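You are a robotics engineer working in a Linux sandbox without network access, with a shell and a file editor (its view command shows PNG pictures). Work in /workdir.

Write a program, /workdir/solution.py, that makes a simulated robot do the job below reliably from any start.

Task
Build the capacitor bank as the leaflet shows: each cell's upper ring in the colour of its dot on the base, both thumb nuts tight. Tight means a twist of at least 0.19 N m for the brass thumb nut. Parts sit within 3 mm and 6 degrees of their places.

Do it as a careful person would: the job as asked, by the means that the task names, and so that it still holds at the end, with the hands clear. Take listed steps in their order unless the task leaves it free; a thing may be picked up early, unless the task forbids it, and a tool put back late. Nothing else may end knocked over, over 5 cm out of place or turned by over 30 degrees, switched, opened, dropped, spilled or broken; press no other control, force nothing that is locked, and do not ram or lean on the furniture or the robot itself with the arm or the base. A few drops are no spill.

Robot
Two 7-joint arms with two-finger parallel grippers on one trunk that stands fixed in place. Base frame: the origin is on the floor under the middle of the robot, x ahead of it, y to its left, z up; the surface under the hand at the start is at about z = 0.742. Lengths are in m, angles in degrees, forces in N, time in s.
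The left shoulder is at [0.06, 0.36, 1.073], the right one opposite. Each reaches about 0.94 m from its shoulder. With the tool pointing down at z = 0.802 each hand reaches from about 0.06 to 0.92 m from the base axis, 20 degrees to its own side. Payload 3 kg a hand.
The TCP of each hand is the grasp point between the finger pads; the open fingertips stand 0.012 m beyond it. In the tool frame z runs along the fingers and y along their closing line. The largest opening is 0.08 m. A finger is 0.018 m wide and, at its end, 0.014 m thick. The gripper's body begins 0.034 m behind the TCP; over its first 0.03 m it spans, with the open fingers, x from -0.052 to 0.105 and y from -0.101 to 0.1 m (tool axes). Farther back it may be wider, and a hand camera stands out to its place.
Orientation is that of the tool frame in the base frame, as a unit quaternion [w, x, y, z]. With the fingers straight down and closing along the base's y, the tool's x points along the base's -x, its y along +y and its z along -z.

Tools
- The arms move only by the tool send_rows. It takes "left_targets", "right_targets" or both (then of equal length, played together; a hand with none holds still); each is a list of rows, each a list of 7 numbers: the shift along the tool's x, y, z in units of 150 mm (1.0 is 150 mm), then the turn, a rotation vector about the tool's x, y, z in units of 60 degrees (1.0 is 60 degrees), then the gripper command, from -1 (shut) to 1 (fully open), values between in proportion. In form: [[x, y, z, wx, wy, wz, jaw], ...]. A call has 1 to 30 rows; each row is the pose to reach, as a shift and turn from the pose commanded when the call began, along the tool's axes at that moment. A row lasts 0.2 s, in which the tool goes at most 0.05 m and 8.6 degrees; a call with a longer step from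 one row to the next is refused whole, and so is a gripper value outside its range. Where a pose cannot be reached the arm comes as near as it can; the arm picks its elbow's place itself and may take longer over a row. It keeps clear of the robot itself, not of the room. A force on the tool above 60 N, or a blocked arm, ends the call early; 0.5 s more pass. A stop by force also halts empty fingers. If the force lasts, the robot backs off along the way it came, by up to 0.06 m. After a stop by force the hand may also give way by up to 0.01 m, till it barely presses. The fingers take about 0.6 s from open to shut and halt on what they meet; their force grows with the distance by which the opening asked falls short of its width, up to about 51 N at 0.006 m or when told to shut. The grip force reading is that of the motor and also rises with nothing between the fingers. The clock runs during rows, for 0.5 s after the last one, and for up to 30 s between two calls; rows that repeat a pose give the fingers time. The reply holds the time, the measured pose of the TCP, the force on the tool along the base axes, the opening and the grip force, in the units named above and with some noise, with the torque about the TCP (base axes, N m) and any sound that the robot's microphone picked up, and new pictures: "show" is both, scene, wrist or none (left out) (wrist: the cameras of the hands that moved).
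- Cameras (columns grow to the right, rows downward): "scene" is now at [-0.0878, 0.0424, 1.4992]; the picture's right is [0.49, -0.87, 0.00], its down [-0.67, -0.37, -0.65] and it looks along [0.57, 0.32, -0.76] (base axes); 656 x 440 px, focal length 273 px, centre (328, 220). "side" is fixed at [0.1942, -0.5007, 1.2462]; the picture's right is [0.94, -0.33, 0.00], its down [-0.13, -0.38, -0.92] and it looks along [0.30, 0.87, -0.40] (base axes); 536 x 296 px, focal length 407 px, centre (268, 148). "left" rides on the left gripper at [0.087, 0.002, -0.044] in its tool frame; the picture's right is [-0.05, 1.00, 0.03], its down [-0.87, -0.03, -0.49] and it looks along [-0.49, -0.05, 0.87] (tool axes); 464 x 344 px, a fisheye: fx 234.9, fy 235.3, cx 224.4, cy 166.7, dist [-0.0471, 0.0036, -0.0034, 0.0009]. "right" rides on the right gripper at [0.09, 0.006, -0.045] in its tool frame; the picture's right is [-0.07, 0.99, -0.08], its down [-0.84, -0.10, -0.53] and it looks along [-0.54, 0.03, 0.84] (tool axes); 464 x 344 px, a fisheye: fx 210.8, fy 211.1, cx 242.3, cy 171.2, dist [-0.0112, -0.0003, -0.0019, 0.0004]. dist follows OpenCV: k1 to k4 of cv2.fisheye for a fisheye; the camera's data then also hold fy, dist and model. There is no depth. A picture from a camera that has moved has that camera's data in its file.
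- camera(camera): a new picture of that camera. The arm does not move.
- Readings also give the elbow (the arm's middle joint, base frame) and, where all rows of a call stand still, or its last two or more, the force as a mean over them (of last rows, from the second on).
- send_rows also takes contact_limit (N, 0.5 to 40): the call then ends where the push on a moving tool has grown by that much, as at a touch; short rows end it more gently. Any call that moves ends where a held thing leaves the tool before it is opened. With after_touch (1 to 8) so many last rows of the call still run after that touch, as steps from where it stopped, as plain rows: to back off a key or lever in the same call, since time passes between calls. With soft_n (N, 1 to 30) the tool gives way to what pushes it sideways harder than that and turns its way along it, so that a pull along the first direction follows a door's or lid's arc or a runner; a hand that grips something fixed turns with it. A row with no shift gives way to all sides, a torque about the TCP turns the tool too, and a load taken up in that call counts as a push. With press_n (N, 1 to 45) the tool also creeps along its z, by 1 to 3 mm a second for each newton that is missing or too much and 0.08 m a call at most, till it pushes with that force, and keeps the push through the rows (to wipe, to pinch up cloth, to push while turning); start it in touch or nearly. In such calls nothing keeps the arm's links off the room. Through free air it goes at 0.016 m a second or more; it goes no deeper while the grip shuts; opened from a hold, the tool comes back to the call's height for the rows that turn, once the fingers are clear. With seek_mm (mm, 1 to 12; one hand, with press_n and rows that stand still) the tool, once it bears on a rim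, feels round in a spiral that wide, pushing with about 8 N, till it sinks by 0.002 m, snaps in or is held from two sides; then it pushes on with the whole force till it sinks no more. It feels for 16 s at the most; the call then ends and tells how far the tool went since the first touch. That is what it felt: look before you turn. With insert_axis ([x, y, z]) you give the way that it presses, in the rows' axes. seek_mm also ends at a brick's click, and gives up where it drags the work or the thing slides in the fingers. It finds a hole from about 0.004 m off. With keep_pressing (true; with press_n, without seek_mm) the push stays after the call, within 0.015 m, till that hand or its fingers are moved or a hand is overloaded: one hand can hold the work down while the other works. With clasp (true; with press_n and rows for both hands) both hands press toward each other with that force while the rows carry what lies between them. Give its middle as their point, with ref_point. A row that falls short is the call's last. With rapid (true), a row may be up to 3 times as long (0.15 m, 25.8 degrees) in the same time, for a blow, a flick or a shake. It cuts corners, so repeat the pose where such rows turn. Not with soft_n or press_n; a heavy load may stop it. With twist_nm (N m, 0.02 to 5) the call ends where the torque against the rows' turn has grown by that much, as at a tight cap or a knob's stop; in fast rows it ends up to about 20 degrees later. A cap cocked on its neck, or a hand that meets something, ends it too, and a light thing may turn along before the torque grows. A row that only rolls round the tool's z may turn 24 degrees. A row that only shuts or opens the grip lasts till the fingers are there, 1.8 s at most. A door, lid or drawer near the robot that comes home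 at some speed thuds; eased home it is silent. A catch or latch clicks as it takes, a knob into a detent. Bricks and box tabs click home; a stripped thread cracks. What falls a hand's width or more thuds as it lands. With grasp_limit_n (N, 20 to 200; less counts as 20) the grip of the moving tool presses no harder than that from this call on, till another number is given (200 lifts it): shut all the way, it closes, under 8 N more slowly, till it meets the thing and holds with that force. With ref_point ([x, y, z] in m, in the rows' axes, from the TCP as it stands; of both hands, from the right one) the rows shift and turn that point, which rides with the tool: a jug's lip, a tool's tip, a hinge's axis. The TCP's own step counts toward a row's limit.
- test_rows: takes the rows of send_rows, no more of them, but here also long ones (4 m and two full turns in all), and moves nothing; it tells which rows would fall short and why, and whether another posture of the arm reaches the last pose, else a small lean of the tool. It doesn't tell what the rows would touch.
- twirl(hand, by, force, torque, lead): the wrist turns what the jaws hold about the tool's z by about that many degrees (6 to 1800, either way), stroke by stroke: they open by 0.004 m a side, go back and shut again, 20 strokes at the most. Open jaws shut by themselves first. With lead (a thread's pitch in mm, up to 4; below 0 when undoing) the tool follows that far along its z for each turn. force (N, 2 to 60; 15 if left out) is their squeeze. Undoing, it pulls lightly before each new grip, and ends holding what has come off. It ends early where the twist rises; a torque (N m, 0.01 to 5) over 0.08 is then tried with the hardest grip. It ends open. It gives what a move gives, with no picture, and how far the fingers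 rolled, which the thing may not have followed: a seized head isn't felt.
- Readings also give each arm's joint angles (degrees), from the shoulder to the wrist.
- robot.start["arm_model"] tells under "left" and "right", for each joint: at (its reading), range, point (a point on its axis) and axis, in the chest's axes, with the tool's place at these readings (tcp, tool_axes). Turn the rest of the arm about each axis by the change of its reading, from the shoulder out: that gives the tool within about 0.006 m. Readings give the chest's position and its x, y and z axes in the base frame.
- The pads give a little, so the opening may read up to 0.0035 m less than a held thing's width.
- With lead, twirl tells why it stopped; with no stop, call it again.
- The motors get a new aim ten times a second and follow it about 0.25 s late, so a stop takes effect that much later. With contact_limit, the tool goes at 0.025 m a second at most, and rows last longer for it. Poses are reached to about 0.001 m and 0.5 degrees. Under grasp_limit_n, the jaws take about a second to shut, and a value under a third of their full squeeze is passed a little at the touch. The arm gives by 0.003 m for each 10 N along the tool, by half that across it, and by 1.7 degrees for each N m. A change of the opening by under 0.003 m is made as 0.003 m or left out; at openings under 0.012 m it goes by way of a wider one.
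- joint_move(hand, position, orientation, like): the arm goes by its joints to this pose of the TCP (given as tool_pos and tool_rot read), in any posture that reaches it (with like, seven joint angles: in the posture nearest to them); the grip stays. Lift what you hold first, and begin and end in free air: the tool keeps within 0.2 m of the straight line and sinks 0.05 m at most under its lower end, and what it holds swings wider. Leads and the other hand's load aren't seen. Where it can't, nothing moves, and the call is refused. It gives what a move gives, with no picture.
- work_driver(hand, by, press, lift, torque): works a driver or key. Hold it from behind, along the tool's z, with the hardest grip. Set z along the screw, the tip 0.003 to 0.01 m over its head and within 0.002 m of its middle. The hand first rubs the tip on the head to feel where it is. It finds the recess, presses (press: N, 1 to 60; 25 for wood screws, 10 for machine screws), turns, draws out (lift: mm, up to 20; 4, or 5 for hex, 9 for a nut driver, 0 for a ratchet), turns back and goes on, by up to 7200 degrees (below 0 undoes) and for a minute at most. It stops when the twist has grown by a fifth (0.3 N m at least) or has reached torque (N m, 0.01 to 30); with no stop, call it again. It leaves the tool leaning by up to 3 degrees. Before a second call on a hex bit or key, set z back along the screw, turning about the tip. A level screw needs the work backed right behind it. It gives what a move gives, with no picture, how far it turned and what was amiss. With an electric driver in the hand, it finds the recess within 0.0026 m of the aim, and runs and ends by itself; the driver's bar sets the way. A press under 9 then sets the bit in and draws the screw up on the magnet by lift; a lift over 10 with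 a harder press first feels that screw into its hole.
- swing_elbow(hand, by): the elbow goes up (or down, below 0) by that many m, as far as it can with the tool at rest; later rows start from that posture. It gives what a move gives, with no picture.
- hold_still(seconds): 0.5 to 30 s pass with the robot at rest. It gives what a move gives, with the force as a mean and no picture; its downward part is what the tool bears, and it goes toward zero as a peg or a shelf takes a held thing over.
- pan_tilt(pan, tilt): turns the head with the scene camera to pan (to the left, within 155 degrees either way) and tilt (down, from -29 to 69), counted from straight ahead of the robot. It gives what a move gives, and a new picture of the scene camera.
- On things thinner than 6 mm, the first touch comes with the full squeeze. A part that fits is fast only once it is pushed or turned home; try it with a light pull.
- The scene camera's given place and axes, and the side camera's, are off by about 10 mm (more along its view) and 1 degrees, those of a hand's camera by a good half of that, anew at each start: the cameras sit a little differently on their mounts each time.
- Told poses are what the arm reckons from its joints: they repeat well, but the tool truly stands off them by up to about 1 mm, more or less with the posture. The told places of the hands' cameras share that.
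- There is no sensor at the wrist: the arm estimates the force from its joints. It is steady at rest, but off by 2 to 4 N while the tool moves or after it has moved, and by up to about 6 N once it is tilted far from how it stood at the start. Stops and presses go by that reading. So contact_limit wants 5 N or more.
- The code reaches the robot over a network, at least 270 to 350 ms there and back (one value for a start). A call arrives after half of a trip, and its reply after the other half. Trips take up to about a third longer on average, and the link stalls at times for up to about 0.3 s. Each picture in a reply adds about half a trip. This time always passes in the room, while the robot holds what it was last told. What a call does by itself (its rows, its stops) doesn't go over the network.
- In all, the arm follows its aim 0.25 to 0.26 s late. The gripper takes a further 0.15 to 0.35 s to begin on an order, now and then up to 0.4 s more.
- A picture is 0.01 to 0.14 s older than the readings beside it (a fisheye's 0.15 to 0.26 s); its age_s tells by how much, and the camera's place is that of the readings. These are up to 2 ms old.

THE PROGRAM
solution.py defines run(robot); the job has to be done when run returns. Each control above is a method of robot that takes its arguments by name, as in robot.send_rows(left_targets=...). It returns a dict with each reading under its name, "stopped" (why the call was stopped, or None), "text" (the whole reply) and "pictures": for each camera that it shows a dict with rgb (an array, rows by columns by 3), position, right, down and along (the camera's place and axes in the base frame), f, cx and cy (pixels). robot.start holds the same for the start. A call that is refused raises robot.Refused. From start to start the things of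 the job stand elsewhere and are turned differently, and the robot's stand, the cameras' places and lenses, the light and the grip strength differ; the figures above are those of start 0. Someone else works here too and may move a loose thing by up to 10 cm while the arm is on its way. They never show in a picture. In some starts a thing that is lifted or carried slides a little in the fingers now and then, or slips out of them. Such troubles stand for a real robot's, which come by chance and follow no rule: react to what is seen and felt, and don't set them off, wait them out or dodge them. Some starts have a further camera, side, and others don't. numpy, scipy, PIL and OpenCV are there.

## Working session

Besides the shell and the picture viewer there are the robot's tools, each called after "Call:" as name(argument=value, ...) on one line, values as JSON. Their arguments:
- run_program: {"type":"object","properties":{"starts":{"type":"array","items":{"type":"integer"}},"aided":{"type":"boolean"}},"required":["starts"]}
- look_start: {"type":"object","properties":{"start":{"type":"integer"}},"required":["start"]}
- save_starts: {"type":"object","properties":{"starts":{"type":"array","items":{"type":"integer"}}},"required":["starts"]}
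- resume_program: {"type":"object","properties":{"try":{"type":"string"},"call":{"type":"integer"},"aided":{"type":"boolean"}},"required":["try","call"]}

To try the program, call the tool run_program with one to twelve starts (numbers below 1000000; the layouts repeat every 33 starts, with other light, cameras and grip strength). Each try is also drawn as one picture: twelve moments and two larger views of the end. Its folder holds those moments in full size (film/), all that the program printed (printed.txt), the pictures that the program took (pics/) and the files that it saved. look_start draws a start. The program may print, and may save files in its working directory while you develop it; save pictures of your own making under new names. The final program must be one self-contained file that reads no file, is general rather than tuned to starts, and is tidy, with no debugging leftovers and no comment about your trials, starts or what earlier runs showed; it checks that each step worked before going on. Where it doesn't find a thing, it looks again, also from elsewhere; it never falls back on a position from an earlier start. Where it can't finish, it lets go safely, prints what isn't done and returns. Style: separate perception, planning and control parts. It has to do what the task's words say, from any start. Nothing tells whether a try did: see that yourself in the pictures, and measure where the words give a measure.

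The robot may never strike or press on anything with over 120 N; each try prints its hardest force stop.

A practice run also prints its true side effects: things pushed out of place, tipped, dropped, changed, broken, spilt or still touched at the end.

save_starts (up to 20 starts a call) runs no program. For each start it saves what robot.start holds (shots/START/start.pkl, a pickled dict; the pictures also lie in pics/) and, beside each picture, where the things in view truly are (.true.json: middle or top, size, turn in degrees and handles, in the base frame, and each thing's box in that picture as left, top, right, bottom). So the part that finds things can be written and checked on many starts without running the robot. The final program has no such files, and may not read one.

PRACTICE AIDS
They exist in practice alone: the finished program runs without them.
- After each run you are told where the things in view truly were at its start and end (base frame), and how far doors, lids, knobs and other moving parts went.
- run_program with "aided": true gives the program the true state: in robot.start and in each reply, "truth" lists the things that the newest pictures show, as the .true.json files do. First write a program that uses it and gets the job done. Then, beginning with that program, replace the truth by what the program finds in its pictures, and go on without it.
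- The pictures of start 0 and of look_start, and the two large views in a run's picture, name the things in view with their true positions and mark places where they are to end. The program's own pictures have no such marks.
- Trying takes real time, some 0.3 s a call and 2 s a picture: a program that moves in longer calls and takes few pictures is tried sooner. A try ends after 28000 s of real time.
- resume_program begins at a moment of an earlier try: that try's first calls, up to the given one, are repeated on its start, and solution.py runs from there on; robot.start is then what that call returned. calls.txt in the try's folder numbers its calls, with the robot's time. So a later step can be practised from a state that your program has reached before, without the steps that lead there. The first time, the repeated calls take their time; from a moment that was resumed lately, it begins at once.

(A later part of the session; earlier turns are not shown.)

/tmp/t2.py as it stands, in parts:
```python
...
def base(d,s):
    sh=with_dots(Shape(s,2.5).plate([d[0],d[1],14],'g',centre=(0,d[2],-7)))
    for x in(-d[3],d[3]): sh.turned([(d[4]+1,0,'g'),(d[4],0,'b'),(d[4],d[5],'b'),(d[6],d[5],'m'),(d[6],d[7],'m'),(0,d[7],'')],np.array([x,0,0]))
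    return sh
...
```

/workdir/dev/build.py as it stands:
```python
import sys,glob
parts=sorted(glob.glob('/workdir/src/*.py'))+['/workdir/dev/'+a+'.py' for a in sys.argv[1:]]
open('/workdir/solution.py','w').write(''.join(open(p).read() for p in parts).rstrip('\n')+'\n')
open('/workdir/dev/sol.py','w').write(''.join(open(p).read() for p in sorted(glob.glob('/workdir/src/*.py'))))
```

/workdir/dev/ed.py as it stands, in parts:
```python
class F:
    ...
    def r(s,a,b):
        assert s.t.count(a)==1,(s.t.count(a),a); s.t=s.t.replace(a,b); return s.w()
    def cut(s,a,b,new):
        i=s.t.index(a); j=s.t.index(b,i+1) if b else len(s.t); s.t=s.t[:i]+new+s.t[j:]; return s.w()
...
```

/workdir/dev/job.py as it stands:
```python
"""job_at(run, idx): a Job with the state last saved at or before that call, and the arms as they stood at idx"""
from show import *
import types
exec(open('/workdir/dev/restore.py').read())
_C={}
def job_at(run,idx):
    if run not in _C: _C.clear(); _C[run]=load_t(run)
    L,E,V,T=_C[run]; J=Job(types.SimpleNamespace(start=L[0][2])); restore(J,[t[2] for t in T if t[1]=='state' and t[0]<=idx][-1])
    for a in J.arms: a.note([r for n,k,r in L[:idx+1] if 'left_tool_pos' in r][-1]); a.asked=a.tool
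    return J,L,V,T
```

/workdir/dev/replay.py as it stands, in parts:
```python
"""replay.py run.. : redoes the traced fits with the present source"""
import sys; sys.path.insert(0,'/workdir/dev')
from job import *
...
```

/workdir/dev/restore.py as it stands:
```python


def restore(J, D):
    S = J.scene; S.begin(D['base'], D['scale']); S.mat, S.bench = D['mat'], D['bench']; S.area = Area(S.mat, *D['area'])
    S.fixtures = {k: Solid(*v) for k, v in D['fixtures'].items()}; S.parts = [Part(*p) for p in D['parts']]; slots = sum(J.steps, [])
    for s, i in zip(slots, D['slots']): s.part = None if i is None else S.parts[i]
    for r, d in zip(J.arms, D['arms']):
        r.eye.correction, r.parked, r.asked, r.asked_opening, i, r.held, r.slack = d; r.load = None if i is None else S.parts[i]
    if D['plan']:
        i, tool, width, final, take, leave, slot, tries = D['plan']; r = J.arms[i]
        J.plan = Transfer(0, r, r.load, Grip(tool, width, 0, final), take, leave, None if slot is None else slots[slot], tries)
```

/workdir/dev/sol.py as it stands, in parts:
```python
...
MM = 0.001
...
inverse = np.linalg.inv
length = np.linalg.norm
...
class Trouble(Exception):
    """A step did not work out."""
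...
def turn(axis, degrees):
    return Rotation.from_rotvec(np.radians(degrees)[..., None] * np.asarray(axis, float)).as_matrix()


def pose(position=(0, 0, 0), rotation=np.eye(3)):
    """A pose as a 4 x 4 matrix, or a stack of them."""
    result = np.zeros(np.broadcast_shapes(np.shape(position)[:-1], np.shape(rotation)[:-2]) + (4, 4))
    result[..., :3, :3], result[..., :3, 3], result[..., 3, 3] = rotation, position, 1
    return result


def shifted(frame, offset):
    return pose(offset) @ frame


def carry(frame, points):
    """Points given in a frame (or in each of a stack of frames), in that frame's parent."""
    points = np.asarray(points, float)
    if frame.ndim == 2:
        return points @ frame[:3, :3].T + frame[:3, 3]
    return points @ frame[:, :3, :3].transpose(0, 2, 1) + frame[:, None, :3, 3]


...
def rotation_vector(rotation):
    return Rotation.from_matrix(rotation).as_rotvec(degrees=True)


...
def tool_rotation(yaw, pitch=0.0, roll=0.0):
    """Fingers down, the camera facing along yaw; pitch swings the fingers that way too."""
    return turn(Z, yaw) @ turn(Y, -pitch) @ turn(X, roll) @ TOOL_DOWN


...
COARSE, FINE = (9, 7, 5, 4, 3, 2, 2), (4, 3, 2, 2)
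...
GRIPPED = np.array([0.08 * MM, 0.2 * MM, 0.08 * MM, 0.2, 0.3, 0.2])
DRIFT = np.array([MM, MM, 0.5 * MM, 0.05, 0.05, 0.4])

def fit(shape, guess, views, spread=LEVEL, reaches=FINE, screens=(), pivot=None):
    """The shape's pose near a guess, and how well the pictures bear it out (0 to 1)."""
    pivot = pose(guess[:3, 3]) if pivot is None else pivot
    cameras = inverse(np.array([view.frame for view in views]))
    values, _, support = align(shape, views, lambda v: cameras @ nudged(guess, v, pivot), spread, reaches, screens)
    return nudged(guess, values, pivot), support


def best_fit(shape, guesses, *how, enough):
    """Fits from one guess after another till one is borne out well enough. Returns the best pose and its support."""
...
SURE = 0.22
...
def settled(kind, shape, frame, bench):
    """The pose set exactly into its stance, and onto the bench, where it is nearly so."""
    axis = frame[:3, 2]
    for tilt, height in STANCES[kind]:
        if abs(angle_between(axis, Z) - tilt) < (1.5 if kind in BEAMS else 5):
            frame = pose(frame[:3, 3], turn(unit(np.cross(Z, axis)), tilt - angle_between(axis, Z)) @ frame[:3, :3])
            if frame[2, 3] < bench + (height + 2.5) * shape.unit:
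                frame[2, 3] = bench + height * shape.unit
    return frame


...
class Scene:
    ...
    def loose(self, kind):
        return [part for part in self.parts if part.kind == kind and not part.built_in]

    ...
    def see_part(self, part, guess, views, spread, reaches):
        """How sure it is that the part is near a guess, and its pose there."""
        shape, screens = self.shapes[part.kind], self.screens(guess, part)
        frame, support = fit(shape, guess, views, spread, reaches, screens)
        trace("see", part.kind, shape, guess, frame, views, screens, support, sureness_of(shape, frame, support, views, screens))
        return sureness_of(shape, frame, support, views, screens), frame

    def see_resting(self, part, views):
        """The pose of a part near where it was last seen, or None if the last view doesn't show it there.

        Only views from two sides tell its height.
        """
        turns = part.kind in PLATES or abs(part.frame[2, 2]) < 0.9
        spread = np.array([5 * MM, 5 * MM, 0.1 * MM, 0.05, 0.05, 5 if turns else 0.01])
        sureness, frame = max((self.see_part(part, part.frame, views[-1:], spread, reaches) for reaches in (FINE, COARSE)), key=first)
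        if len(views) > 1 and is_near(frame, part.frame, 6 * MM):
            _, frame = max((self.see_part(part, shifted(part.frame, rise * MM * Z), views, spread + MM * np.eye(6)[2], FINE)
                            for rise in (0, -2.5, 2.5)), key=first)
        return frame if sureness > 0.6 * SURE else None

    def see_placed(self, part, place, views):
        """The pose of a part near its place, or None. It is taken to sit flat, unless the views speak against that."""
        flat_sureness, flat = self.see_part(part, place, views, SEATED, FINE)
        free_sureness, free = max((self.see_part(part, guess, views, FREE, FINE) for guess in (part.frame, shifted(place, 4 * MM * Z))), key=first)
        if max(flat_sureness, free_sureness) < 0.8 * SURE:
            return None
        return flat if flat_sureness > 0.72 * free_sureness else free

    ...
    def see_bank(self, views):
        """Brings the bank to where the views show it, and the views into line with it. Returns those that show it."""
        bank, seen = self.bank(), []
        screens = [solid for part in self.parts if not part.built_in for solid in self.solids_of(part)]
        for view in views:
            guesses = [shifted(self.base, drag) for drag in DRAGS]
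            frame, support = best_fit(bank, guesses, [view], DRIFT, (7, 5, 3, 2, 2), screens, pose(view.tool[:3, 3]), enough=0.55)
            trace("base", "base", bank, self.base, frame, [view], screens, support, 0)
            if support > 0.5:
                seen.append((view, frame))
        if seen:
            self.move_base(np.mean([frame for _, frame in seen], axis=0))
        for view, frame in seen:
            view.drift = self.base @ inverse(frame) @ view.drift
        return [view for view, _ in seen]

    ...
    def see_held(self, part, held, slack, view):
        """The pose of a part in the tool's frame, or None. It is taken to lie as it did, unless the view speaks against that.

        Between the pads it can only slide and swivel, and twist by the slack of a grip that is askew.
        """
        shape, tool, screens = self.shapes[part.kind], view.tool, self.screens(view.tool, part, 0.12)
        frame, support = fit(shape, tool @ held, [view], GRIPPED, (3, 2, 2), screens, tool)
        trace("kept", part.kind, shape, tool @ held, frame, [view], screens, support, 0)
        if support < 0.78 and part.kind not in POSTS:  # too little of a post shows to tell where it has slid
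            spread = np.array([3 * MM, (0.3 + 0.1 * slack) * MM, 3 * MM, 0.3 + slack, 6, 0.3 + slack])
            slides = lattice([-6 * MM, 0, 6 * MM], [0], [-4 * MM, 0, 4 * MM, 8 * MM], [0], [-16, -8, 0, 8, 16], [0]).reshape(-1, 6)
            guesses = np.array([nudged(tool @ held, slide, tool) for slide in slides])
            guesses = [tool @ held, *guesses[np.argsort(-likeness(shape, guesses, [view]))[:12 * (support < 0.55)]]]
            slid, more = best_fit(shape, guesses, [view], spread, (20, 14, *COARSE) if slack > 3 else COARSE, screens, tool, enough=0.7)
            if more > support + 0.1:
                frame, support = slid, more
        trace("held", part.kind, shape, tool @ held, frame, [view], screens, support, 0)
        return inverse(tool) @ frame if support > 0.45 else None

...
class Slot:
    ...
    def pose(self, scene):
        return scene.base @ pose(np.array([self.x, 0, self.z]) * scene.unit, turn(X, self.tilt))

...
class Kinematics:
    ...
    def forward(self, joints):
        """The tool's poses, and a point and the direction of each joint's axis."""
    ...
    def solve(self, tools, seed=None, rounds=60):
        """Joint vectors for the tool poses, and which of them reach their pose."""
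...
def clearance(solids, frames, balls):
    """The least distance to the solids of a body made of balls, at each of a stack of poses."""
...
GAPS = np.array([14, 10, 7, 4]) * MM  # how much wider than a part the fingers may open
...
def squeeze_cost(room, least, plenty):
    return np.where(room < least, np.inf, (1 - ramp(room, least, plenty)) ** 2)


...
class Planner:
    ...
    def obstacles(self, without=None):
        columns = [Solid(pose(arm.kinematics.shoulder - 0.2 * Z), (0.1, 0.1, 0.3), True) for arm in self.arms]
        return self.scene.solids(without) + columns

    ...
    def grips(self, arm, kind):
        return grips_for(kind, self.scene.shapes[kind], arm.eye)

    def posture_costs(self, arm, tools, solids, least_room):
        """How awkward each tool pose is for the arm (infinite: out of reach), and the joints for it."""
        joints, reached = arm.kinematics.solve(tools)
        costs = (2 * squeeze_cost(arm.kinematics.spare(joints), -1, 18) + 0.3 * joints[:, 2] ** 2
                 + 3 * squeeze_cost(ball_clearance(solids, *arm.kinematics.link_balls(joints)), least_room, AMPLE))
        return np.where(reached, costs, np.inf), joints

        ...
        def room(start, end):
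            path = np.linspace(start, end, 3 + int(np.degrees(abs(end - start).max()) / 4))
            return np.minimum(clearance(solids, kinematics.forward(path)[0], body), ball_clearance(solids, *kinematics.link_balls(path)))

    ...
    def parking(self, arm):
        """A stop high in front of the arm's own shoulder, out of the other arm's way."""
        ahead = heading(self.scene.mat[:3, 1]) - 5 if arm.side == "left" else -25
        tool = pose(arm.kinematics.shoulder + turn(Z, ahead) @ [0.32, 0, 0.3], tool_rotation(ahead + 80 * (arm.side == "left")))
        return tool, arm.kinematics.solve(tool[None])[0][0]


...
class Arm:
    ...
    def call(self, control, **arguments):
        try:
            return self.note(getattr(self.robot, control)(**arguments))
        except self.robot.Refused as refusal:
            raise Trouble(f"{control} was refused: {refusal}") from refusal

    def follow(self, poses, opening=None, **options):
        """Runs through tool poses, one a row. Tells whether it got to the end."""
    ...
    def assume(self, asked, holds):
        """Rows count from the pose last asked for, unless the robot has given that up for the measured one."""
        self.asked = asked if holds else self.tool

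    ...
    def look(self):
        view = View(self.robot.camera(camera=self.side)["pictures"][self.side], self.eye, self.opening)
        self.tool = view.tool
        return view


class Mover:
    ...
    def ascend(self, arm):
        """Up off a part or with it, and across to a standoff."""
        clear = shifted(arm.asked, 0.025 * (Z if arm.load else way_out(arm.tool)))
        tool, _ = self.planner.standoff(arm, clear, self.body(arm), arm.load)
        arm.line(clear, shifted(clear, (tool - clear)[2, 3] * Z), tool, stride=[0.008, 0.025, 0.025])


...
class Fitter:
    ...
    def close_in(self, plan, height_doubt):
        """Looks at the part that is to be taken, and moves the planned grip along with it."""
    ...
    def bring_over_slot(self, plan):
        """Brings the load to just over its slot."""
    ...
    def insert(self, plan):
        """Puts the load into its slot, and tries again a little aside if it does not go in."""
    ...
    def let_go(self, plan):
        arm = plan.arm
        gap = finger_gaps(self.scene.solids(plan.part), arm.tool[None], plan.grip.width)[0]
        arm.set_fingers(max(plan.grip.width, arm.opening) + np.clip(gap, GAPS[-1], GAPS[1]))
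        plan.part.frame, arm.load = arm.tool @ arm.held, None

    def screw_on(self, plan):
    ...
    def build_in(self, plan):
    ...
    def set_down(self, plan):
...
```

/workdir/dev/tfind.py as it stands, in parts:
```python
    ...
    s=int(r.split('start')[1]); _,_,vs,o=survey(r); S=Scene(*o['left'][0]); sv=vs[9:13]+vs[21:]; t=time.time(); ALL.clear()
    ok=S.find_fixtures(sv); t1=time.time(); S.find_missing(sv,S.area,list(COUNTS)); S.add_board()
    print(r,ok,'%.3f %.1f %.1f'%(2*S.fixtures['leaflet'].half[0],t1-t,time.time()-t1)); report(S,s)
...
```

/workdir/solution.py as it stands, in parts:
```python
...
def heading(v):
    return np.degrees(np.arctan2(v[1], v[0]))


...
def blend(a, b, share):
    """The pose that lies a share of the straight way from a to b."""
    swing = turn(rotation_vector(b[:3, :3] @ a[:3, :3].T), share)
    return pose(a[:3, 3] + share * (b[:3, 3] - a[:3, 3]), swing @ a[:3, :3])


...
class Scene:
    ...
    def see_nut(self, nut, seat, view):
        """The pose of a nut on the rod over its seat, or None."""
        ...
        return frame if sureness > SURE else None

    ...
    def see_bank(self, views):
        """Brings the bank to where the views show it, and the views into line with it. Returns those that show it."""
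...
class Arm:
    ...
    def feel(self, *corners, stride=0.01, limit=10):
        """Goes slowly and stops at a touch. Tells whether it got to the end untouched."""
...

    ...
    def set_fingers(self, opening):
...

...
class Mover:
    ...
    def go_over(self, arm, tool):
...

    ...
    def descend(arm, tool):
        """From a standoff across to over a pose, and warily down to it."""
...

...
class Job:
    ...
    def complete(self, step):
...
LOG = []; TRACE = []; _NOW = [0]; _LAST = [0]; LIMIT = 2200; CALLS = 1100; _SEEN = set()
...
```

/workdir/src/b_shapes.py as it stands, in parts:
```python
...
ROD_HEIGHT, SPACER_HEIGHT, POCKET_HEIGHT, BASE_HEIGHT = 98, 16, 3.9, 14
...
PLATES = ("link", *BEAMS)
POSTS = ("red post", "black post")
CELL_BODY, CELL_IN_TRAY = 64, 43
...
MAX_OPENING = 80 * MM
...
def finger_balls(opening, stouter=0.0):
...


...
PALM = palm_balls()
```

```bash
cd /workdir && cat dev/ed.py && cp -r src v/src_ctx5 && cat > /tmp/e1.py <<'E'
import sys; sys.path.insert(0,'/workdir/dev')
from ed import F
f=F('e_find')
f.r("""            if frame[2, 3] < bench + (height + 2.5) * shape.unit:
""","""            if frame[2, 3] < bench + (height + 2.5 * (height < 30)) * shape.unit:  # in the tray a cell stands a little higher
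""")
f.cut("    def see_resting(","    def see_placed(",'''    def see_resting(self, part, views):
        """The pose of a part near where it was last seen, or None if the last view doesn't show it there.

        Only views from two places tell its height.
        """
        frame, turns = part.frame, part.kind in PLATES or abs(part.frame[2, 2]) < 0.9
        spread = np.array([5 * MM, 5 * MM, 0.1 * MM, 0.05, 0.05, 5 if turns else 0.01])
        if len(views) > 1:
            ray = views[0].place - frame[:3, 3]
            guesses = [shifted(frame, rise * MM * ray / ray[2]) for rise in (0, -3, 3, -6, 6)]
            _, frame = max((self.see_part(part, guess, views, spread * [1, 1, 10, 1, 1, 1], FINE) for guess in guesses), key=first)
            frame = settled(part.kind, self.shapes[part.kind], frame, self.bench)
        sureness, frame = max((self.see_part(part, frame, views[-1:], spread, reaches) for reaches in (FINE, COARSE)), key=first)
        return frame if sureness > 0.6 * SURE else None

''')
f.r("best_fit(bank, guesses, [view], DRIFT, (7, 5, 3, 2, 2), screens","best_fit(bank, guesses, [view], DRIFT, COARSE, screens")
f.cut("""        shape, tool, screens = self.shapes[part.kind], view.tool, self.screens(view.tool, part, 0.12)
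""","        frame, support = fit(shape, tool @ held, [view], GRIPPED","""        if part.kind in POSTS:  # too little of a post shows past the fingers
            return held
        shape, tool, screens = self.shapes[part.kind], view.tool, self.screens(view.tool, part, 0.12)
""")
f.r("if support < 0.78 and part.kind not in POSTS:  # too little of a post shows to tell where it has slid","if support < 0.78:")
F('d_fit').r("DRIFT = np.array([MM, MM, 0.5 * MM, 0.05, 0.05, 0.4])","DRIFT = np.array([2 * MM, 2 * MM, 0.5 * MM, 0.05, 0.05, 1.6])")
E
python3 /tmp/e1.py; python3 dev/build.py; sed -i 's/S.find_missing(sv,S.area,list(COUNTS))/S.find_missing(sv,S.area)/' dev/tfind.py
export OMP_NUM_THREADS=1 OPENBLAS_NUM_THREADS=1; (timeout 560 python3 dev/replay.py 016_start14 016_start15 016_start16 > /tmp/r1.txt 2>&1 &  timeout 560 python3 dev/replay.py 016_start18 016_start19 016_start20 > /tmp/r2.txt 2>&1; wait); cat /tmp/r1.txt /tmp/r2.txt
```

```text
class F:
    def __init__(s,name): s.p='/workdir/src/'+name+'.py'; s.t=open(s.p).read()
    def r(s,a,b):
        assert s.t.count(a)==1,(s.t.count(a),a); s.t=s.t.replace(a,b); return s.w()
    def cut(s,a,b,new):
        i=s.t.index(a); j=s.t.index(b,i+1) if b else len(s.t); s.t=s.t[:i]+new+s.t[j:]; return s.w()
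    def w(s): open(s.p,'w').write(s.t); return s
016_start14 94 link [-0.7 -0.1 -0.6] 0.51>0.83; 94 base 0.41>0.48; 121 base 0.17>0.70; 123 base 0.14>0.60; 126 base 0.15>0.66; 129 base 0.16>0.65; 131 base 0.14>0.62; 134 base 0.18>0.67; 137 base 0.16>0.66; 139 base 0.14>0.64; 142 base 0.15>0.64; 145 base 0.14>0.63; 163 link [2. 0.2 2.4] 0.20>0.89; 196 link LOST 0.00; 213 link [ 5.3 0.1 -4.1] 0.54>0.81; 221 link [ 0.9 0. -0.2] 0.58>0.71; 445 NONE; 447 NONE; 451 cell LOST 0.00; 454 cell LOST 0.00; 456 cell LOST 0.00; 459 cell LOST 0.00; 573 bar [-0.5 0.3 4.3] 0.41>0.73
016_start15 85 link [ 0.3 0.2 -1. ] 0.61>0.88; 136 link [ 1.4 0.4 -1.5] 0.58>0.88; 217 NONE; 219 NONE; 223 cell LOST 0.00; 225 cell LOST 0.00; 227 cell LOST 0.00; 227 base 0.49>0.46; 230 cell LOST 0.00; 368 NONE; 372 cell LOST 0.00; 392 base 0.58>0.50; 395 cell [ 7.8 0. -8.5] 0.00>0.73; 398 cell [-2.7 0.1 -0.1] 0.64>0.77; 400 cell [-6.6 0.1 8.4] 0.27>0.88; 403 cell [ 6.2 0.4 -0.8] 0.00>0.78
016_start16 275 base 0.37>0.38; 355 base 0.55>0.52; 436 link [ 0.2 0.3 -0.9] 0.58>0.74
base black post 9 [0.65 0.65 0.67 0.68]
base cell 58 [0.38 0.55 0.66 0.75]
base frame 12 [0.62 0.63 0.71 0.76]
base link 64 [0.48 0.6  0.66 0.74]
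base nut 6 [0.6  0.61 0.64 0.71]
base old 177 [0.14 0.58 0.69 0.77]
base red post 28 [0.58 0.6  0.7  0.76]
kept bar 10 [0.41 0.68 0.78 0.82]
kept black post 12 [0.65 0.65 0.74 0.84]
kept cell 81 [0.   0.   0.72 0.82]
kept frame 15 [0.63 0.7  0.77 0.79]
kept link 80 [0.   0.59 0.8  0.87]
kept nut 8 [0.84 0.86 0.92 0.96]
kept red post 31 [0.65 0.65 0.84 0.84]
see bar 4 [0.55 0.57 0.66 0.73]
see black post 6 [0.41 0.47 0.56 0.72]
see cell 50 [0.   0.16 0.42 0.64]
see frame 6 [0.35 0.37 0.52 0.74]
see link 32 [0.29 0.37 0.55 0.64]
see nut 4 [0.6  0.63 0.73 0.82]
see red post 6 [0.4  0.46 0.57 0.7 ]bash:  5932 Killed                     timeout 560 python3 dev/replay.py 016_start18 016_start19 016_start20 > /tmp/r2.txt 2>&1
```

```bash
cd /workdir && for r in 14 15 16 18 19 20; do echo == $r; python3 - <<E
import re
i=0
for l in open('runs/016_start$r/out.txt'):
    m=re.match(r' +\[(\d+)\]',l)
    if m: i=int(m[1])
    if 'clear way' in l or 'no room' in l: print(i,l.strip()[:50],end=' | ')
print()
E
done
```

```text
== 14
265 trouble: there is no clear way for the arm | 
== 15

== 16

== 18

== 19
442 trouble: there is no clear way for the arm | 
== 20
```

```bash
cd /workdir && cat > /tmp/e2.py <<'E'
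import sys; sys.path.insert(0,'/workdir/dev')
from ed import F
f=F('g_plan')
f.cut("        seeds = arm.joints + self.random.uniform(0.2, 0.8","    def parking(",'''        seeds = arm.joints + self.random.uniform(0, 1, (100, 1)) * (stop[1] - arm.joints)
        offsets = self.random.uniform([-1, -1, 0], [1, 1, 1], (100, 3)) * np.linspace(0.04, 0.25, 100)[:, None]
        tools = shifted(kinematics.forward(seeds)[0], offsets)
        joints, reached = kinematics.solve(tools, seeds)
        early, late = [], []
        for via in zip(tools[reached], joints[reached]):
            there, onward = (room(end, via[1]).min() >= needed for end in (arm.joints, stop[1]))
            if there and onward:
                return [via, stop]
            early, late = early + [via] * int(there), late + [via] * int(onward)
        for one, other in itertools.product(early[:15], late[:15]):
            if room(one[1], other[1]).min() >= needed:
                return [one, other, stop]
        raise Trouble("there is no clear way for the arm")

    def twisting(self, nut, seat):
        """The arm that is to turn a nut down onto its seat, and the tool's poses through one stroke."""
        solids, best = self.obstacles(nut), (np.inf,)
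        for arm, sweep in itertools.product(self.arms, (120, 90, 60)):
            grip = min(self.grips(arm, "nut"), key=lambda grip: grip.cost)
            yaws = np.arange(0, 360, 10)[:, None] + np.linspace(sweep / 2, -sweep / 2, 7)
            tools = (seat @ pose(rotation=turn(Z, yaws)) @ grip.tool).transpose(1, 0, 2, 3)
            costs, joints = self.posture_costs(arm, tools[3], solids, 3 * MM)
            costs += 240 / sweep + 0.4 * arm.parked
            for row in tools:
                costs += 0.3 * self.posture_costs(arm, row, solids, 8 * MM, joints)[0]
                costs += squeeze_cost(clearance(solids, row, np.vstack([PALM, finger_balls(grip.width + GAPS[2])])), 0, 4 * MM)
            best = min(best, (costs.min(), arm, tools[:, np.argmin(costs)]), key=first)
        if not np.isfinite(best[0]):
            raise Trouble("there is no room to turn the nut")
        return best[1:]

''')
f.r("def posture_costs(self, arm, tools, solids, least_room):","def posture_costs(self, arm, tools, solids, least_room, seed=None):")
f.r("""        joints, reached = arm.kinematics.solve(tools)
        costs = (2""","""        joints, reached = arm.kinematics.solve(tools, seed)
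        costs = (2""")
f=F('h_arm')
f.cut("    def follow(","            self.call(\"send_rows\"",'''    def follow(self, poses, opening=None, **options):
        """Runs through tool poses, one a row, with one opening or one for each. Tells whether it got to the end."""
        openings = np.minimum(self.asked_opening if opening is None else opening, np.full(len(poses), MAX_OPENING))
        self.asked_opening = openings[-1]
        for start in range(0, len(poses), 30):
            path = np.array([self.asked, *poses[start:start + 30]])
            steps, jaws = inverse(self.asked) @ path[1:], 2 * openings[start:start + 30] / MAX_OPENING - 1
            rows = np.c_[steps[:, :3, 3] / 0.15, rotation_vector(steps[:, :3, :3]) / 60, jaws]
''')
f.r("self.assume(min(passed, key=lambda frame: length((frame - self.tool)[:3, 3])), \"row's line\" in self.stopped)","self.assume(min(passed, key=lambda frame: apart(frame, self.tool)), \"row's line\" in self.stopped)")
F('a_head').cut("def is_near(","def tool_rotation(",'''def apart(a, b):
    """How far two poses differ, up to a hand's width from their origins."""
    return length(carry(a, 0.05 * np.eye(3)) - carry(b, 0.05 * np.eye(3)), axis=1).max()


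def is_near(a, b, within):
    return apart(a, b) < within


''')
F('f_aleaflet').r('''"nut", x, 94.5, (ROD_HEIGHT - 88,))''','''"nut", x, 94.5 + NUT_RUN, (ROD_HEIGHT - 88 - NUT_RUN,))''')
F('b_shapes').r("CELL_BODY, CELL_IN_TRAY = 64, 43\n","CELL_BODY, CELL_IN_TRAY = 64, 43\nNUT_RUN = 5.5  # from where a nut comes to rest on the thread down to the bar\n")
f=F('j_job')
f.cut("    def close_in(","        if seen is None:",'''    def close_in(self, plan, views):
        """Finds the part that is to be taken, and moves the planned grip along with it."""
        part, seen = plan.part, self.scene.see_resting(plan.part, views)
''')
f.r("""        self.close_in(plan, 0.1 * MM)
""","""        from_afar = arm.look()
        self.close_in(plan, [from_afar])
""")
f.r("self.close_in(plan, 0.6 * MM)","self.close_in(plan, [from_afar, arm.look()])")
f.cut("    def screw_on(","    def set_down(",'''    def build_in(self, plan):
        self.bring_over_slot(plan)
        self.insert(plan)
        self.let_go(plan)
        self.mover.ascend(plan.arm)

''')
E
python3 /tmp/e2.py; python3 dev/build.py; python3 dev/calls.py 016_start18 590 640 m t | grep -v "^  *$" | grep -A1 twirl | cut -c1-900 | head -20; grep -h -A3 "STOP" runs/016_start18/out.txt | grep STOP | cut -c10-200 | sed 's/[0-9.-]\+/N/g' | sort | uniq -c | sort -rn | head
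```

```text
608 twirl r [1080, 0.25, 1.0] t1506 p[585. -168.9 863.4] yaw-117 z[-0. -0.2] F[1.1 2.2 -1.6] w40.0 M[-0.31, 0.16, -0.12] 
     clock: 1505.9
--
610 twirl r [1080, 0.25, 1.0] t1577 p[579.6 -173.2 862.6] yaw-118 z[-0. 0.5] F[0.7 1.5 -1.3] w58.9 M[-0.3, 0.19, -0.2] 
     clock: 1576.7
--
612 twirl r [1080, 0.25, 1.0] t1610 p[579.8 -171.5 861.9] yaw-98 z[0.1 0.7] F[1.5 3.1 -1.8] w39.1 M[-0.31, 0.13, -0.21] the twist at the wrist rose to the torque asked fo
     clock: 1609.5
      1 twirl STOP the twist at the wrist rose to the torque asked for
      1 twirl STOP the arm was blocked (forearm on something outside)
```

```bash
cd /workdir && cat > dev/exp3.py <<'E'


def _reach(J, slot):
    scene, nut = J.scene, slot.part
    seat = lambda: shifted(slot.pose(scene), -NUT_RUN * scene.unit * Z)
    arm, stroke = J.planner.twisting(nut, seat()); rel = inverse(seat()) @ stroke
    wide = 26 * scene.unit + 7 * MM
    J.mover.go_over(arm, stroke[3]); arm.set_fingers(wide)
    scene.see_bank([arm.look()])
    J.mover.descend(arm, shifted(seat() @ rel[3], 0.025 * Z))
    def height():
        v = arm.look(); scene.see_bank([v]); f = scene.see_nut(nut, seat(), v)
        if f is None: print('nut not seen'); return 9
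        nut.frame = f; print(f'[{len(LOG)-1}] HEIGHT', ((f - seat())[:3, 3] * 1e3).round(2), 'in tool', carry(inverse(v.tool), f[:3, 3]) * 1e3, 'base', scene.base[:2, 3] * 1e3, round(heading(scene.base[:3, 0]), 2))
        return (f - seat())[2, 3] * 1e3
    height()
    stroke = seat() @ rel
    arm.feel(shifted(stroke[3], 0.02 * Z), stroke[3], stride=5 * MM, limit=8)
    print(arm.side, 'sweep', length(rotation_vector((inverse(stroke[0]) @ stroke[-1])[:3, :3])))
    arm.follow([stroke[2], stroke[1], stroke[0], stroke[0]])
    return arm, stroke, wide, height
def _M(arm): return LOG[-1][2][arm.side + '_moment'][2]
def _regrip(arm, stroke, wide, shut):
    k = int(np.argmin([apart(s, arm.tool) for s in stroke]))
    rows = [arm.asked] + list(stroke[k::-1]) + [stroke[0]] * 2
    arm.follow(rows, [wide] * (len(rows) - 1) + [shut])
def _run_down(J, arm, stroke, wide, height, to):
    for rnd in range(8):
        h = height()
        if h < to + 0.25: return
        for _ in range(int(np.clip(round((h - to) * 3), 1, 5))):
            _regrip(arm, stroke, wide, 24.9 * J.scene.unit - 3 * MM); m0 = _M(arm)
            ok = arm.follow(list(stroke[1:]), twist_nm=0.15)
            print(f'[{len(LOG)-1}] stroke {ok} M {m0} > {_M(arm)} F {arm.force} grip {LOG[-1][2][arm.side + "_grip_force"]} w {arm.opening} t {_NOW[0]:.0f}')
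        arm.set_fingers(wide)
def _probe(arm, stroke, wide, most, strokes, step=2):
    for _ in range(strokes):
        _regrip(arm, stroke, wide, 0); ms = [_M(arm)]
        for p in [blend(a, b, (k + 1) / step) for a, b in zip(stroke, stroke[1:]) for k in range(step)]:
            arm.follow([p]); ms.append(_M(arm)); arm.asked = p if not arm.stopped else arm.asked
            if abs(ms[-1] - ms[0]) > most: break
        print(f'[{len(LOG)-1}] probe', ms, 'lag', rotation_vector((inverse(arm.tool) @ arm.asked)[:3, :3]), arm.force)
        arm.set_fingers(wide); print('   open M', _M(arm))
        if abs(ms[-1] - ms[0]) > most: return
def _slow(arm, stroke, wide, torque, step):
    _regrip(arm, stroke, wide, 0); m0 = _M(arm)
    ok = arm.follow([blend(a, b, (k + 1) / step) for a, b in zip(stroke, stroke[1:]) for k in range(step)], twist_nm=torque)
    print(f'[{len(LOG)-1}] slow {torque} {step} {ok} M {m0} > {_M(arm)} turned', rotation_vector((inverse(stroke[0]) @ arm.tool)[:3, :3]), arm.stopped)
    arm.set_fingers(wide); print('   open M', _M(arm))
def _do(J):
    J.complete(J.steps[-1]); A, B = J.steps[-1]
    arm, stroke, wide, height = _reach(J, A); _run_down(J, arm, stroke, wide, height, 0.7); J.mover.ascend(arm)
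    arm, stroke, wide, height = _reach(J, B); _run_down(J, arm, stroke, wide, height, 0.6)
    _probe(arm, stroke, wide, 0.45, 7, 1); height(); J.mover.ascend(arm)
    arm, stroke, wide, height = _reach(J, A)
    for _ in range(6):
        _slow(arm, stroke, wide, 0.3, 3)
        if LOG[-2][2].get('stopped'): break
    height(); _slow(arm, stroke, wide, 0.3, 5); J.mover.ascend(arm)
    arm, stroke, wide, height = _reach(J, B); _slow(arm, stroke, wide, 0.3, 5); height()
    _probe(arm, stroke, wide, 1.6, 2, 2); height(); J.mover.ascend(arm)
Job.do = _do
E
python3 dev/resume.py 016_start18 544 400 exp3 && tail -c 300 solution.py; grep -n "^544\|^ *544" runs/016_start18/calls.txt | cut -c1-200
```

```text
f):
            try: _run(_Rec(robot))
            except Exception: _tb.print_exc(file=f)
            print('cpu', round(_time.process_time(), 1))
    finally: _pk.dump(LOG, open('log.pkl', 'wb')); _pk.dump(TRACE, open('trace.pkl', 'wb'))
    print(''.join(open('out.txt').readlines()[-2:])[-250:])
544:544 1238.5 s camera
```

Call:
resume_program(try="016_start18", call=544, aided=true)

```text
start 18: the program ran to its end; ended at 1340 s after 50 calls; force stops 0; side effects: none; picture: runs/017_start18/film.png
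truly, at the start (base frame, m): blue cell middle [0.886, 0.254, 0.757], turned 43.0 degrees; blue cell middle [0.578, 0.234, 0.783], turned -77.0 degrees; blue cell middle [0.674, 0.267, 0.783], turned -8.0 degrees; blue cell middle [0.5, 0.237, 0.757], turned -27.0 degrees; blue cell middle [0.719, 0.336, 0.757], turned 74.0 degrees; blue cell middle [0.71, 0.173, 0.783], turned 52.0 degrees; copper link middle [0.415, -0.227, 0.756], turned 70.0 degrees; copper link middle [0.458, -0.244, 0.756], turned -109.0 degrees; copper link middle [0.51, -0.257, 0.756], turned -102.0 degrees; copper link middle [0.559, -0.258, 0.756], turned 78.0 degrees; copper link middle [0.602, -0.271, 0.756], turned -104.0 degrees; cell frame middle [0.513, 0.007, 0.745], turned -98.0 degrees; clamp bar middle [0.443, 0.074, 0.744], turned -95.0 degrees; red terminal post middle [0.393, -0.318, 0.751], turned 135.0 degrees; black terminal post middle [0.677, -0.301, 0.751], turned 166.0 degrees; brass thumb nut middle [0.684, -0.39, 0.747], turned 10.0 degrees
truly, at the end (base frame, m): blue cell middle [0.633, -0.011, 0.794], turned 134.0 degrees; blue cell middle [0.62, -0.051, 0.794], turned -138.0 degrees; blue cell middle [0.595, -0.132, 0.794], turned 49.0 degrees; blue cell middle [0.608, -0.092, 0.794], turned 24.0 degrees; blue cell middle [0.657, 0.07, 0.794], turned -103.0 degrees; blue cell middle [0.646, 0.03, 0.794], turned 47.0 degrees; copper link middle [0.601, -0.112, 0.757], turned 73.0 degrees; copper link middle [0.651, 0.05, 0.757], turned -107.0 degrees; copper link middle [0.626, -0.032, 0.757], turned -107.0 degrees; copper link middle [0.614, -0.071, 0.832], turned 73.0 degrees; copper link middle [0.639, 0.01, 0.832], turned -107.0 degrees; cell frame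 middle [0.626, -0.031, 0.775], turned -107.0 degrees; clamp bar middle [0.626, -0.031, 0.839], turned -107.0 degrees; red terminal post middle [0.657, 0.07, 0.84], turned 125.0 degrees; black terminal post middle [0.596, -0.132, 0.84], turned 88.0 degrees; brass thumb nut middle [0.585, -0.169, 0.854], turned -54.0 degrees
ValueError: Expected `rot_vec` to have shape (3,) or (N, 3), got (36, 7, 3)
cpu 12.4
```

```bash
cd /workdir && python3 - <<'E'
import sys; sys.path.insert(0,'/workdir/dev')
from ed import F
F('g_plan').cut("            yaws = np.arange(0, 360, 10)[:, None]","            costs, joints = self.posture_costs(arm, tools[3]","""            tools = np.array([seat @ pose(rotation=turn(Z, np.arange(0, 360, 10) + yaw)) @ grip.tool
                              for yaw in np.linspace(sweep / 2, -sweep / 2, 7)])
""")
E
python3 dev/build.py; python3 dev/sum.py 017_start18 | cut -c1-300; cat > /tmp/t.py <<'E'
import sys; sys.path.insert(0,'/workdir/dev')
from job import *
import time
for run,idx in (('016_start18',544),('016_start15',584),('016_start14',595)):
    J,L,V,T=job_at(run,idx); S=J.scene
    for slot,nut in zip(J.steps[-1],S.loose('nut')):
        nut.frame=slot.pose(S); slot.part=nut; nut.built_in=True
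    for slot in J.steps[-1]:
        t=time.time(); seat=shifted(slot.pose(S),-NUT_RUN*S.unit*Z); arm,st=J.planner.twisting(slot.part,seat)
        j=arm.kinematics.solve(st,arm.kinematics.solve(st[3:4])[0][0])[0]
        print(run,round(S.scale,3),slot.name,arm.side,[round(heading(-(inverse(seat)@s)[:3,0])) for s in st[::3]],np.degrees(j[::3]).round().astype(int).tolist(),round(time.time()-t,1))
E
export OMP_NUM_THREADS=1 OPENBLAS_NUM_THREADS=1; python3 /tmp/t.py
```

```text
0 L left thumb nut c0.0 0/0 s![0.5 -0.5 0.2] =[0.1 0 0]
24 R right thumb nut c0.4 0/0 s![0.9 -0.1 0.3] =[1 0 0] | the bank is built | Traceback (most recent call last): | File "solution.py", line 2286, in run | try: _run(_Rec(robot)) | File "solution.py", line 2155, in run | job.do() | File "solution.py", line 2232, in _do | arm, stroke, wide, height = _
016_start18 1.007 left thumb nut left [60, 0, -60] [[33, 35, -11, 102, 9, 44, -30], [23, 34, 0, 102, 0, 44, -84], [13, 35, 11, 102, -9, 44, -139]] 1.6
016_start18 1.007 right thumb nut left [60, 0, -60] [[53, 50, -11, 75, 10, 56, -7], [45, 49, 0, 75, 0, 55, -62], [38, 50, 11, 75, -10, 56, -117]] 1.6
016_start15 1.081 left thumb nut left [60, 0, -60] [[22, 9, -6, 141, 2, 29, -16], [15, 9, 0, 141, 0, 29, -75], [9, 9, 6, 141, -2, 29, -133]] 1.6
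016_start15 1.081 right thumb nut left [60, 0, -60] [[53, 30, -11, 108, 8, 43, 8], [43, 30, 0, 108, 0, 42, -47], [33, 30, 11, 108, -8, 43, -102]] 1.5
016_start14 0.944 left thumb nut right [-120, 180, 120] [[43, 66, 8, 48, -8, 67, -101], [47, 66, 0, 48, 0, 67, -44], [51, 66, -8, 48, 8, 67, 14]] 1.7
016_start14 0.944 right thumb nut right [-120, 180, 120] [[19, 32, 11, 109, -9, 39, -115], [30, 32, 0, 110, 0, 39, -61], [41, 32, -11, 109, 9, 39, -7]] 1.6
```

```bash
cd /workdir && python3 dev/resume.py 016_start18 544 400 exp3; tail -2 runs/017_start18/calls.txt
```

```text
593 1335.9 s camera
594 1340.2 s joint_move
```

Call:
resume_program(try="016_start18", call=544, aided=true)

```text
start 18: the program ran to its end; ended at 1722 s after 231 calls; force stops 0; side effects: none; picture: runs/018_start18/film.png
truly, at the start (base frame, m): blue cell middle [0.886, 0.254, 0.757], turned 43.0 degrees; blue cell middle [0.578, 0.234, 0.783], turned -77.0 degrees; blue cell middle [0.674, 0.267, 0.783], turned -8.0 degrees; blue cell middle [0.5, 0.237, 0.757], turned -27.0 degrees; blue cell middle [0.719, 0.336, 0.757], turned 74.0 degrees; blue cell middle [0.71, 0.173, 0.783], turned 52.0 degrees; copper link middle [0.415, -0.227, 0.756], turned 70.0 degrees; copper link middle [0.458, -0.244, 0.756], turned -109.0 degrees; copper link middle [0.51, -0.257, 0.756], turned -102.0 degrees; copper link middle [0.559, -0.258, 0.756], turned 78.0 degrees; copper link middle [0.602, -0.271, 0.756], turned -104.0 degrees; cell frame middle [0.513, 0.007, 0.745], turned -98.0 degrees; clamp bar middle [0.443, 0.074, 0.744], turned -95.0 degrees; red terminal post middle [0.393, -0.318, 0.751], turned 135.0 degrees; black terminal post middle [0.677, -0.301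, 0.751], turned 166.0 degrees; brass thumb nut middle [0.684, -0.39, 0.747], turned 10.0 degrees
truly, at the end (base frame, m): blue cell middle [0.633, -0.01, 0.794], turned 134.0 degrees; blue cell middle [0.62, -0.05, 0.794], turned -139.0 degrees; blue cell middle [0.595, -0.13, 0.794], turned 48.0 degrees; blue cell middle [0.608, -0.09, 0.794], turned 23.0 degrees; blue cell middle [0.658, 0.072, 0.794], turned -103.0 degrees; blue cell middle [0.646, 0.031, 0.794], turned 47.0 degrees; cell frame middle [0.627, -0.03, 0.775], turned -107.0 degrees; clamp bar middle [0.627, -0.03, 0.839], turned -107.0 degrees; red terminal post middle [0.657, 0.072, 0.84], turned 124.0 degrees; black terminal post middle [0.595, -0.131, 0.839], turned 88.0 degrees; brass thumb nut middle [0.584, -0.167, 0.849], turned 67.0 degrees; brass thumb nut middle [0.669, 0.107, 0.849], turned 59.0 degrees
the bank is built
cpu 26.8
```

```bash
cd /workdir; grep -v "~" runs/018_start18/out.txt | tail -n +12 | tr -s ' ' | cut -c1-220
```

```text
right sweep 120.00000000000001
[57] HEIGHT [-0.05 -0.05 5.4 ] in tool [-0.21 -0.17 4.72] base [626.13 -31.45] -107.18
[59] stroke True M -0.14 > -0.18 F [-0.3 1.1 -1.3] grip 26.3 w 0.0255 t 1353
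[61] stroke True M -0.16 > -0.2 F [0.2 3.1 0.5] grip 26.2 w 0.0255 t 1358
[63] stroke True M -0.1 > -0.15 F [ 0.2 1.3 -0.3] grip 26.5 w 0.0255 t 1364
[65] stroke True M -0.16 > -0.14 F [ 1.2 2.4 -1.2] grip 26.9 w 0.0255 t 1371
 [67] send_rows STOP stopped in row 6 (right hand): the torque grew by the amount asked
[67] stroke False M -0.18 > -0.03 F [ 0.6 1.7 -0.9] grip 27.0 w 0.0255 t 1377
[69] HEIGHT [-0. -0.05 5.19] in tool [-0.49 0.28 6.46] base [627.63 -31.06] -106.82
 [71] send_rows STOP stopped in row 5 (right hand): the torque grew by the amount asked
[71] stroke False M -0.19 > 0.05 F [-0.3 2.3 -1. ] grip 27.7 w 0.0255 t 1386
[73] stroke True M -0.11 > -0.11 F [ 1.2 1.6 -1.4] grip 22.7 w 0.0249 t 1391
 [75] send_rows STOP stopped in row 6 (right hand): the torque grew by the amount asked
[75] stroke False M -0.21 > -0.17 F [2.4 1.5 0.2] grip 22.1 w 0.0249 t 1398
 [77] send_rows STOP stopped in row 4 (right hand): the torque grew by the amount asked
[77] stroke False M -0.2 > -0.14 F [ 0.7 1.2 -2.4] grip 22.1 w 0.0255 t 1403
[79] stroke True M -0.17 > -0.07 F [ 1. 1.9 -1.1] grip 21.6 w 0.0252 t 1410
[81] HEIGHT [-0.02 -0.08 1.92] in tool [-0.4 0.54 7.81] base [627.08 -31.06] -107.18
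[83] stroke True M -0.1 > -0.29 F [ 0.5 1.5 -1.5] grip 21.6 w 0.0252 t 1419
 [85] send_rows STOP stopped in row 3 (right hand): the torque grew by the amount asked
[85] stroke False M -0.22 > -0.25 F [ 0.9 2.7 -0.6] grip 21.7 w 0.0252 t 1424
 [87] send_rows STOP stopped in row 6 (right hand): the torque grew by the amount asked
[87] stroke False M -0.15 > -0.03 F [ 1.2 1.3 -0.8] grip 22.0 w 0.0252 t 1431
 [89] send_rows STOP stopped in row 3 (right hand): the torque grew by the amount asked
[89] stroke False M -0.18 > -0.03 F [-0.8 1.1 -1.5] grip 22.0 w 0.0249 t 1436
[91] HEIGHT [-0.02 -0.02 1.85] in tool [0.4 0.31 7.94] base [627.13 -31.55] -106.83
[93] stroke True M -0.13 > -0.18 F [-0.2 3.1 -0.8] grip 22.3 w 0.0252 t 1444
[95] stroke True M -0.17 > -0.08 F [-0.2 1.1 -1.9] grip 21.6 w 0.0252 t 1450
[97] stroke True M -0.13 > -0.17 F [ 0.8 0.8 -1.6] grip 21.9 w 0.0252 t 1458
[99] HEIGHT [-0.01 -0.08 0.95] in tool [-0.22 0.6 9.34] base [627.8 -30.94] -106.8
[105] HEIGHT [ 0.03 -0.04 4.68] in tool [-0.27 0.08 30.23] base [627.15 -31.1 ] -107.3
right sweep 119.99999999999999
[108] HEIGHT [-0.03 -0.05 4.61] in tool [0.38 0.51 4.86] base [627.52 -31.44] -107.42
[110] stroke True M -0.04 > -0.15 F [ 3.8 1.6 -1.3] grip 22.5 w 0.0255 t 1484
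 [112] send_rows STOP stopped in row 4 (right hand): the torque grew by the amount asked
[112] stroke False M -0.2 > -0.07 F [-0.3 2. -0.7] grip 22.9 w 0.0252 t 1489
[114] stroke True M -0.08 > -0.11 F [ 5.8 2.4 -3.1] grip 22.3 w 0.0252 t 1494
[116] stroke True M -0.12 > -0.12 F [ 4.8 2.6 -1.9] grip 22.8 w 0.0252 t 1500
[118] stroke True M -0.12 > -0.19 F [ 4.7 3.1 -1.5] grip 22.3 w 0.0252 t 1507
[120] HEIGHT [ 0.01 -0.09 3.71] in tool [0.86 0.93 5.84] base [626.82 -30.28] -107.31
[122] stroke True M -0.01 > -0.07 F [ 1.2 1.3 -1.4] grip 23.6 w 0.0252 t 1517
[124] stroke True M -0.12 > -0.13 F [-0.1 0.9 -1.7] grip 22.0 w 0.0249 t 1524
[126] stroke True M -0.01 > -0.04 F [0.1 2.6 1.7] grip 22.5 w 0.0252 t 1530
[128] stroke True M -0.1 > -0.1 F [ 0.4 2.2 -0.8] grip 21.9 w 0.0252 t 1536
 [130] send_rows STOP stopped in row 3 (right hand): the torque grew by the amount asked
[130] stroke False M -0.23 > -0.14 F [ 1.5 1.9 -1.9] grip 22.1 w 0.0249 t 1542
[132] HEIGHT [-0.09 -0.03 3.6 ] in tool [0.5 0.27 7.19] base [627.13 -31.16] -107.37
[134] stroke True M -0.18 > -0.2 F [ 2.9 2.4 -0.7] grip 22.0 w 0.0249 t 1549
[136] stroke True M -0.1 > -0.16 F [ 0.5 1.7 -2.6] grip 17.8 w 0.0249 t 1557
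[138] stroke True M -0.11 > -0.15 F [2.1 1.6 0.7] grip 18.3 w 0.0249 t 1564
 [140] send_rows STOP stopped in row 6 (right hand): the torque grew by the amount asked
[140] stroke False M -0.19 > -0.03 F [ 1.9 3.1 -2.3] grip 18.1 w 0.0249 t 1570
[142] stroke True M -0.09 > -0.2 F [ 2.5 2.1 -0.6] grip 22.1 w 0.0252 t 1578
[144] HEIGHT [ 0.04 -0.18 0.71] in tool [0.17 0.73 9.59] base [627.19 -29.92] -107.26
[151] probe [-0.06, -0.01, 0.04, -0.03, -0.1, -0.15, -0.12] lag [-0.13 0.1 -0.41] [ 0. 2.2 -2.5]
 open M -0.11
[159] probe [-0.05, -0.09, -0.14, -0.1, -0.1, -0.02, -0.07] lag [0.09 0.24 0.05] [ 0.6 2.5 -3.8]
 open M -0.16
[167] probe [-0.02, 0.03, 0.11, 0.18, 0.07, 0.11, 0.25] lag [ 0.13 -0.1 0.51] [-2.3 0.1 -1.6]
 open M -0.15
[171] probe [-0.2, 0.18, 0.34] lag [0. 0. 0.79] [ 0.5 -1.2 0.7]
 open M -0.1
[173] HEIGHT [-0.12 -0.01 -0.14] in tool [0.23 0.13 9.71] base [626.8 -30.69] -107.27
[179] HEIGHT [-0.02 -0.02 0.93] in tool [ 1.05 0.18 34.65] base [626.13 -29.88] -107.43
right sweep 119.99999999999999
 [183] send_rows STOP stopped in row 6 (right hand): the torque grew by the amount asked
[183] slow 0.3 3 False M -0.16 > -0.1 turned [-0.2 -0.17 30.64] stopped in row 6 (right hand): the torque grew by the amount asked; the commanded pose is now the measured one
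 open M -0.11
[185] HEIGHT [-0.13 -0.01 0.87] in tool [0.42 0.24 9.22] base [626.6 -30.26] -107.38
 [187] send_rows STOP stopped in row 10 (right hand): the torque grew by the amount asked
[187] slow 0.3 5 False M -0.02 > -0.18 turned [ 0.37 -0.03 35.28] stopped in row 10 (right hand): the torque grew by the amount asked; the commanded pose is now the measured one
 open M -0.04
[194] HEIGHT [-0.01 -0.02 -0.25] in tool [ 0.86 -0.12 35.43] base [627.43 -30.53] -107.57
right sweep 119.99999999999999
 [198] send_rows STOP stopped in row 2 (right hand): the torque grew by the amount asked
[198] slow 0.3 5 False M 0.01 > -0.52 turned [-0.01 0.26 1.36] stopped in row 2 (right hand): the torque grew by the amount asked; the commanded pose is now the measured one
 open M -0.09
[200] HEIGHT [-0.06 -0.05 -0.29] in tool [ 0.77 0.19 10.08] base [627.29 -30.96] -107.49
[213] probe [-0.16, 0.55, 0.47, 0.31, 0.13, 0.46, 0.58, 0.29, 0.22, 0.35, 0.15, 0.16, 0.43] lag [0.1 0.13 1.82] [ 0.9 1.8 -1.5]
 open M -0.18
[227] probe [-0.19, 0.23, 0.12, 0.36, 0.27, 0.26, 0.48, 0.16, 0.24, 0.5, 0.09, -0.04, 0.5] lag [ 0.13 -0.1 1.93] [ 0.1 2. -2.6]
 open M -0.16
[229] HEIGHT [ 0.03 -0.08 -0.37] in tool [ 0.77 0.37 10.23] base [626.89 -29.97] -107.42
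the bank is built
cpu 26.8
```

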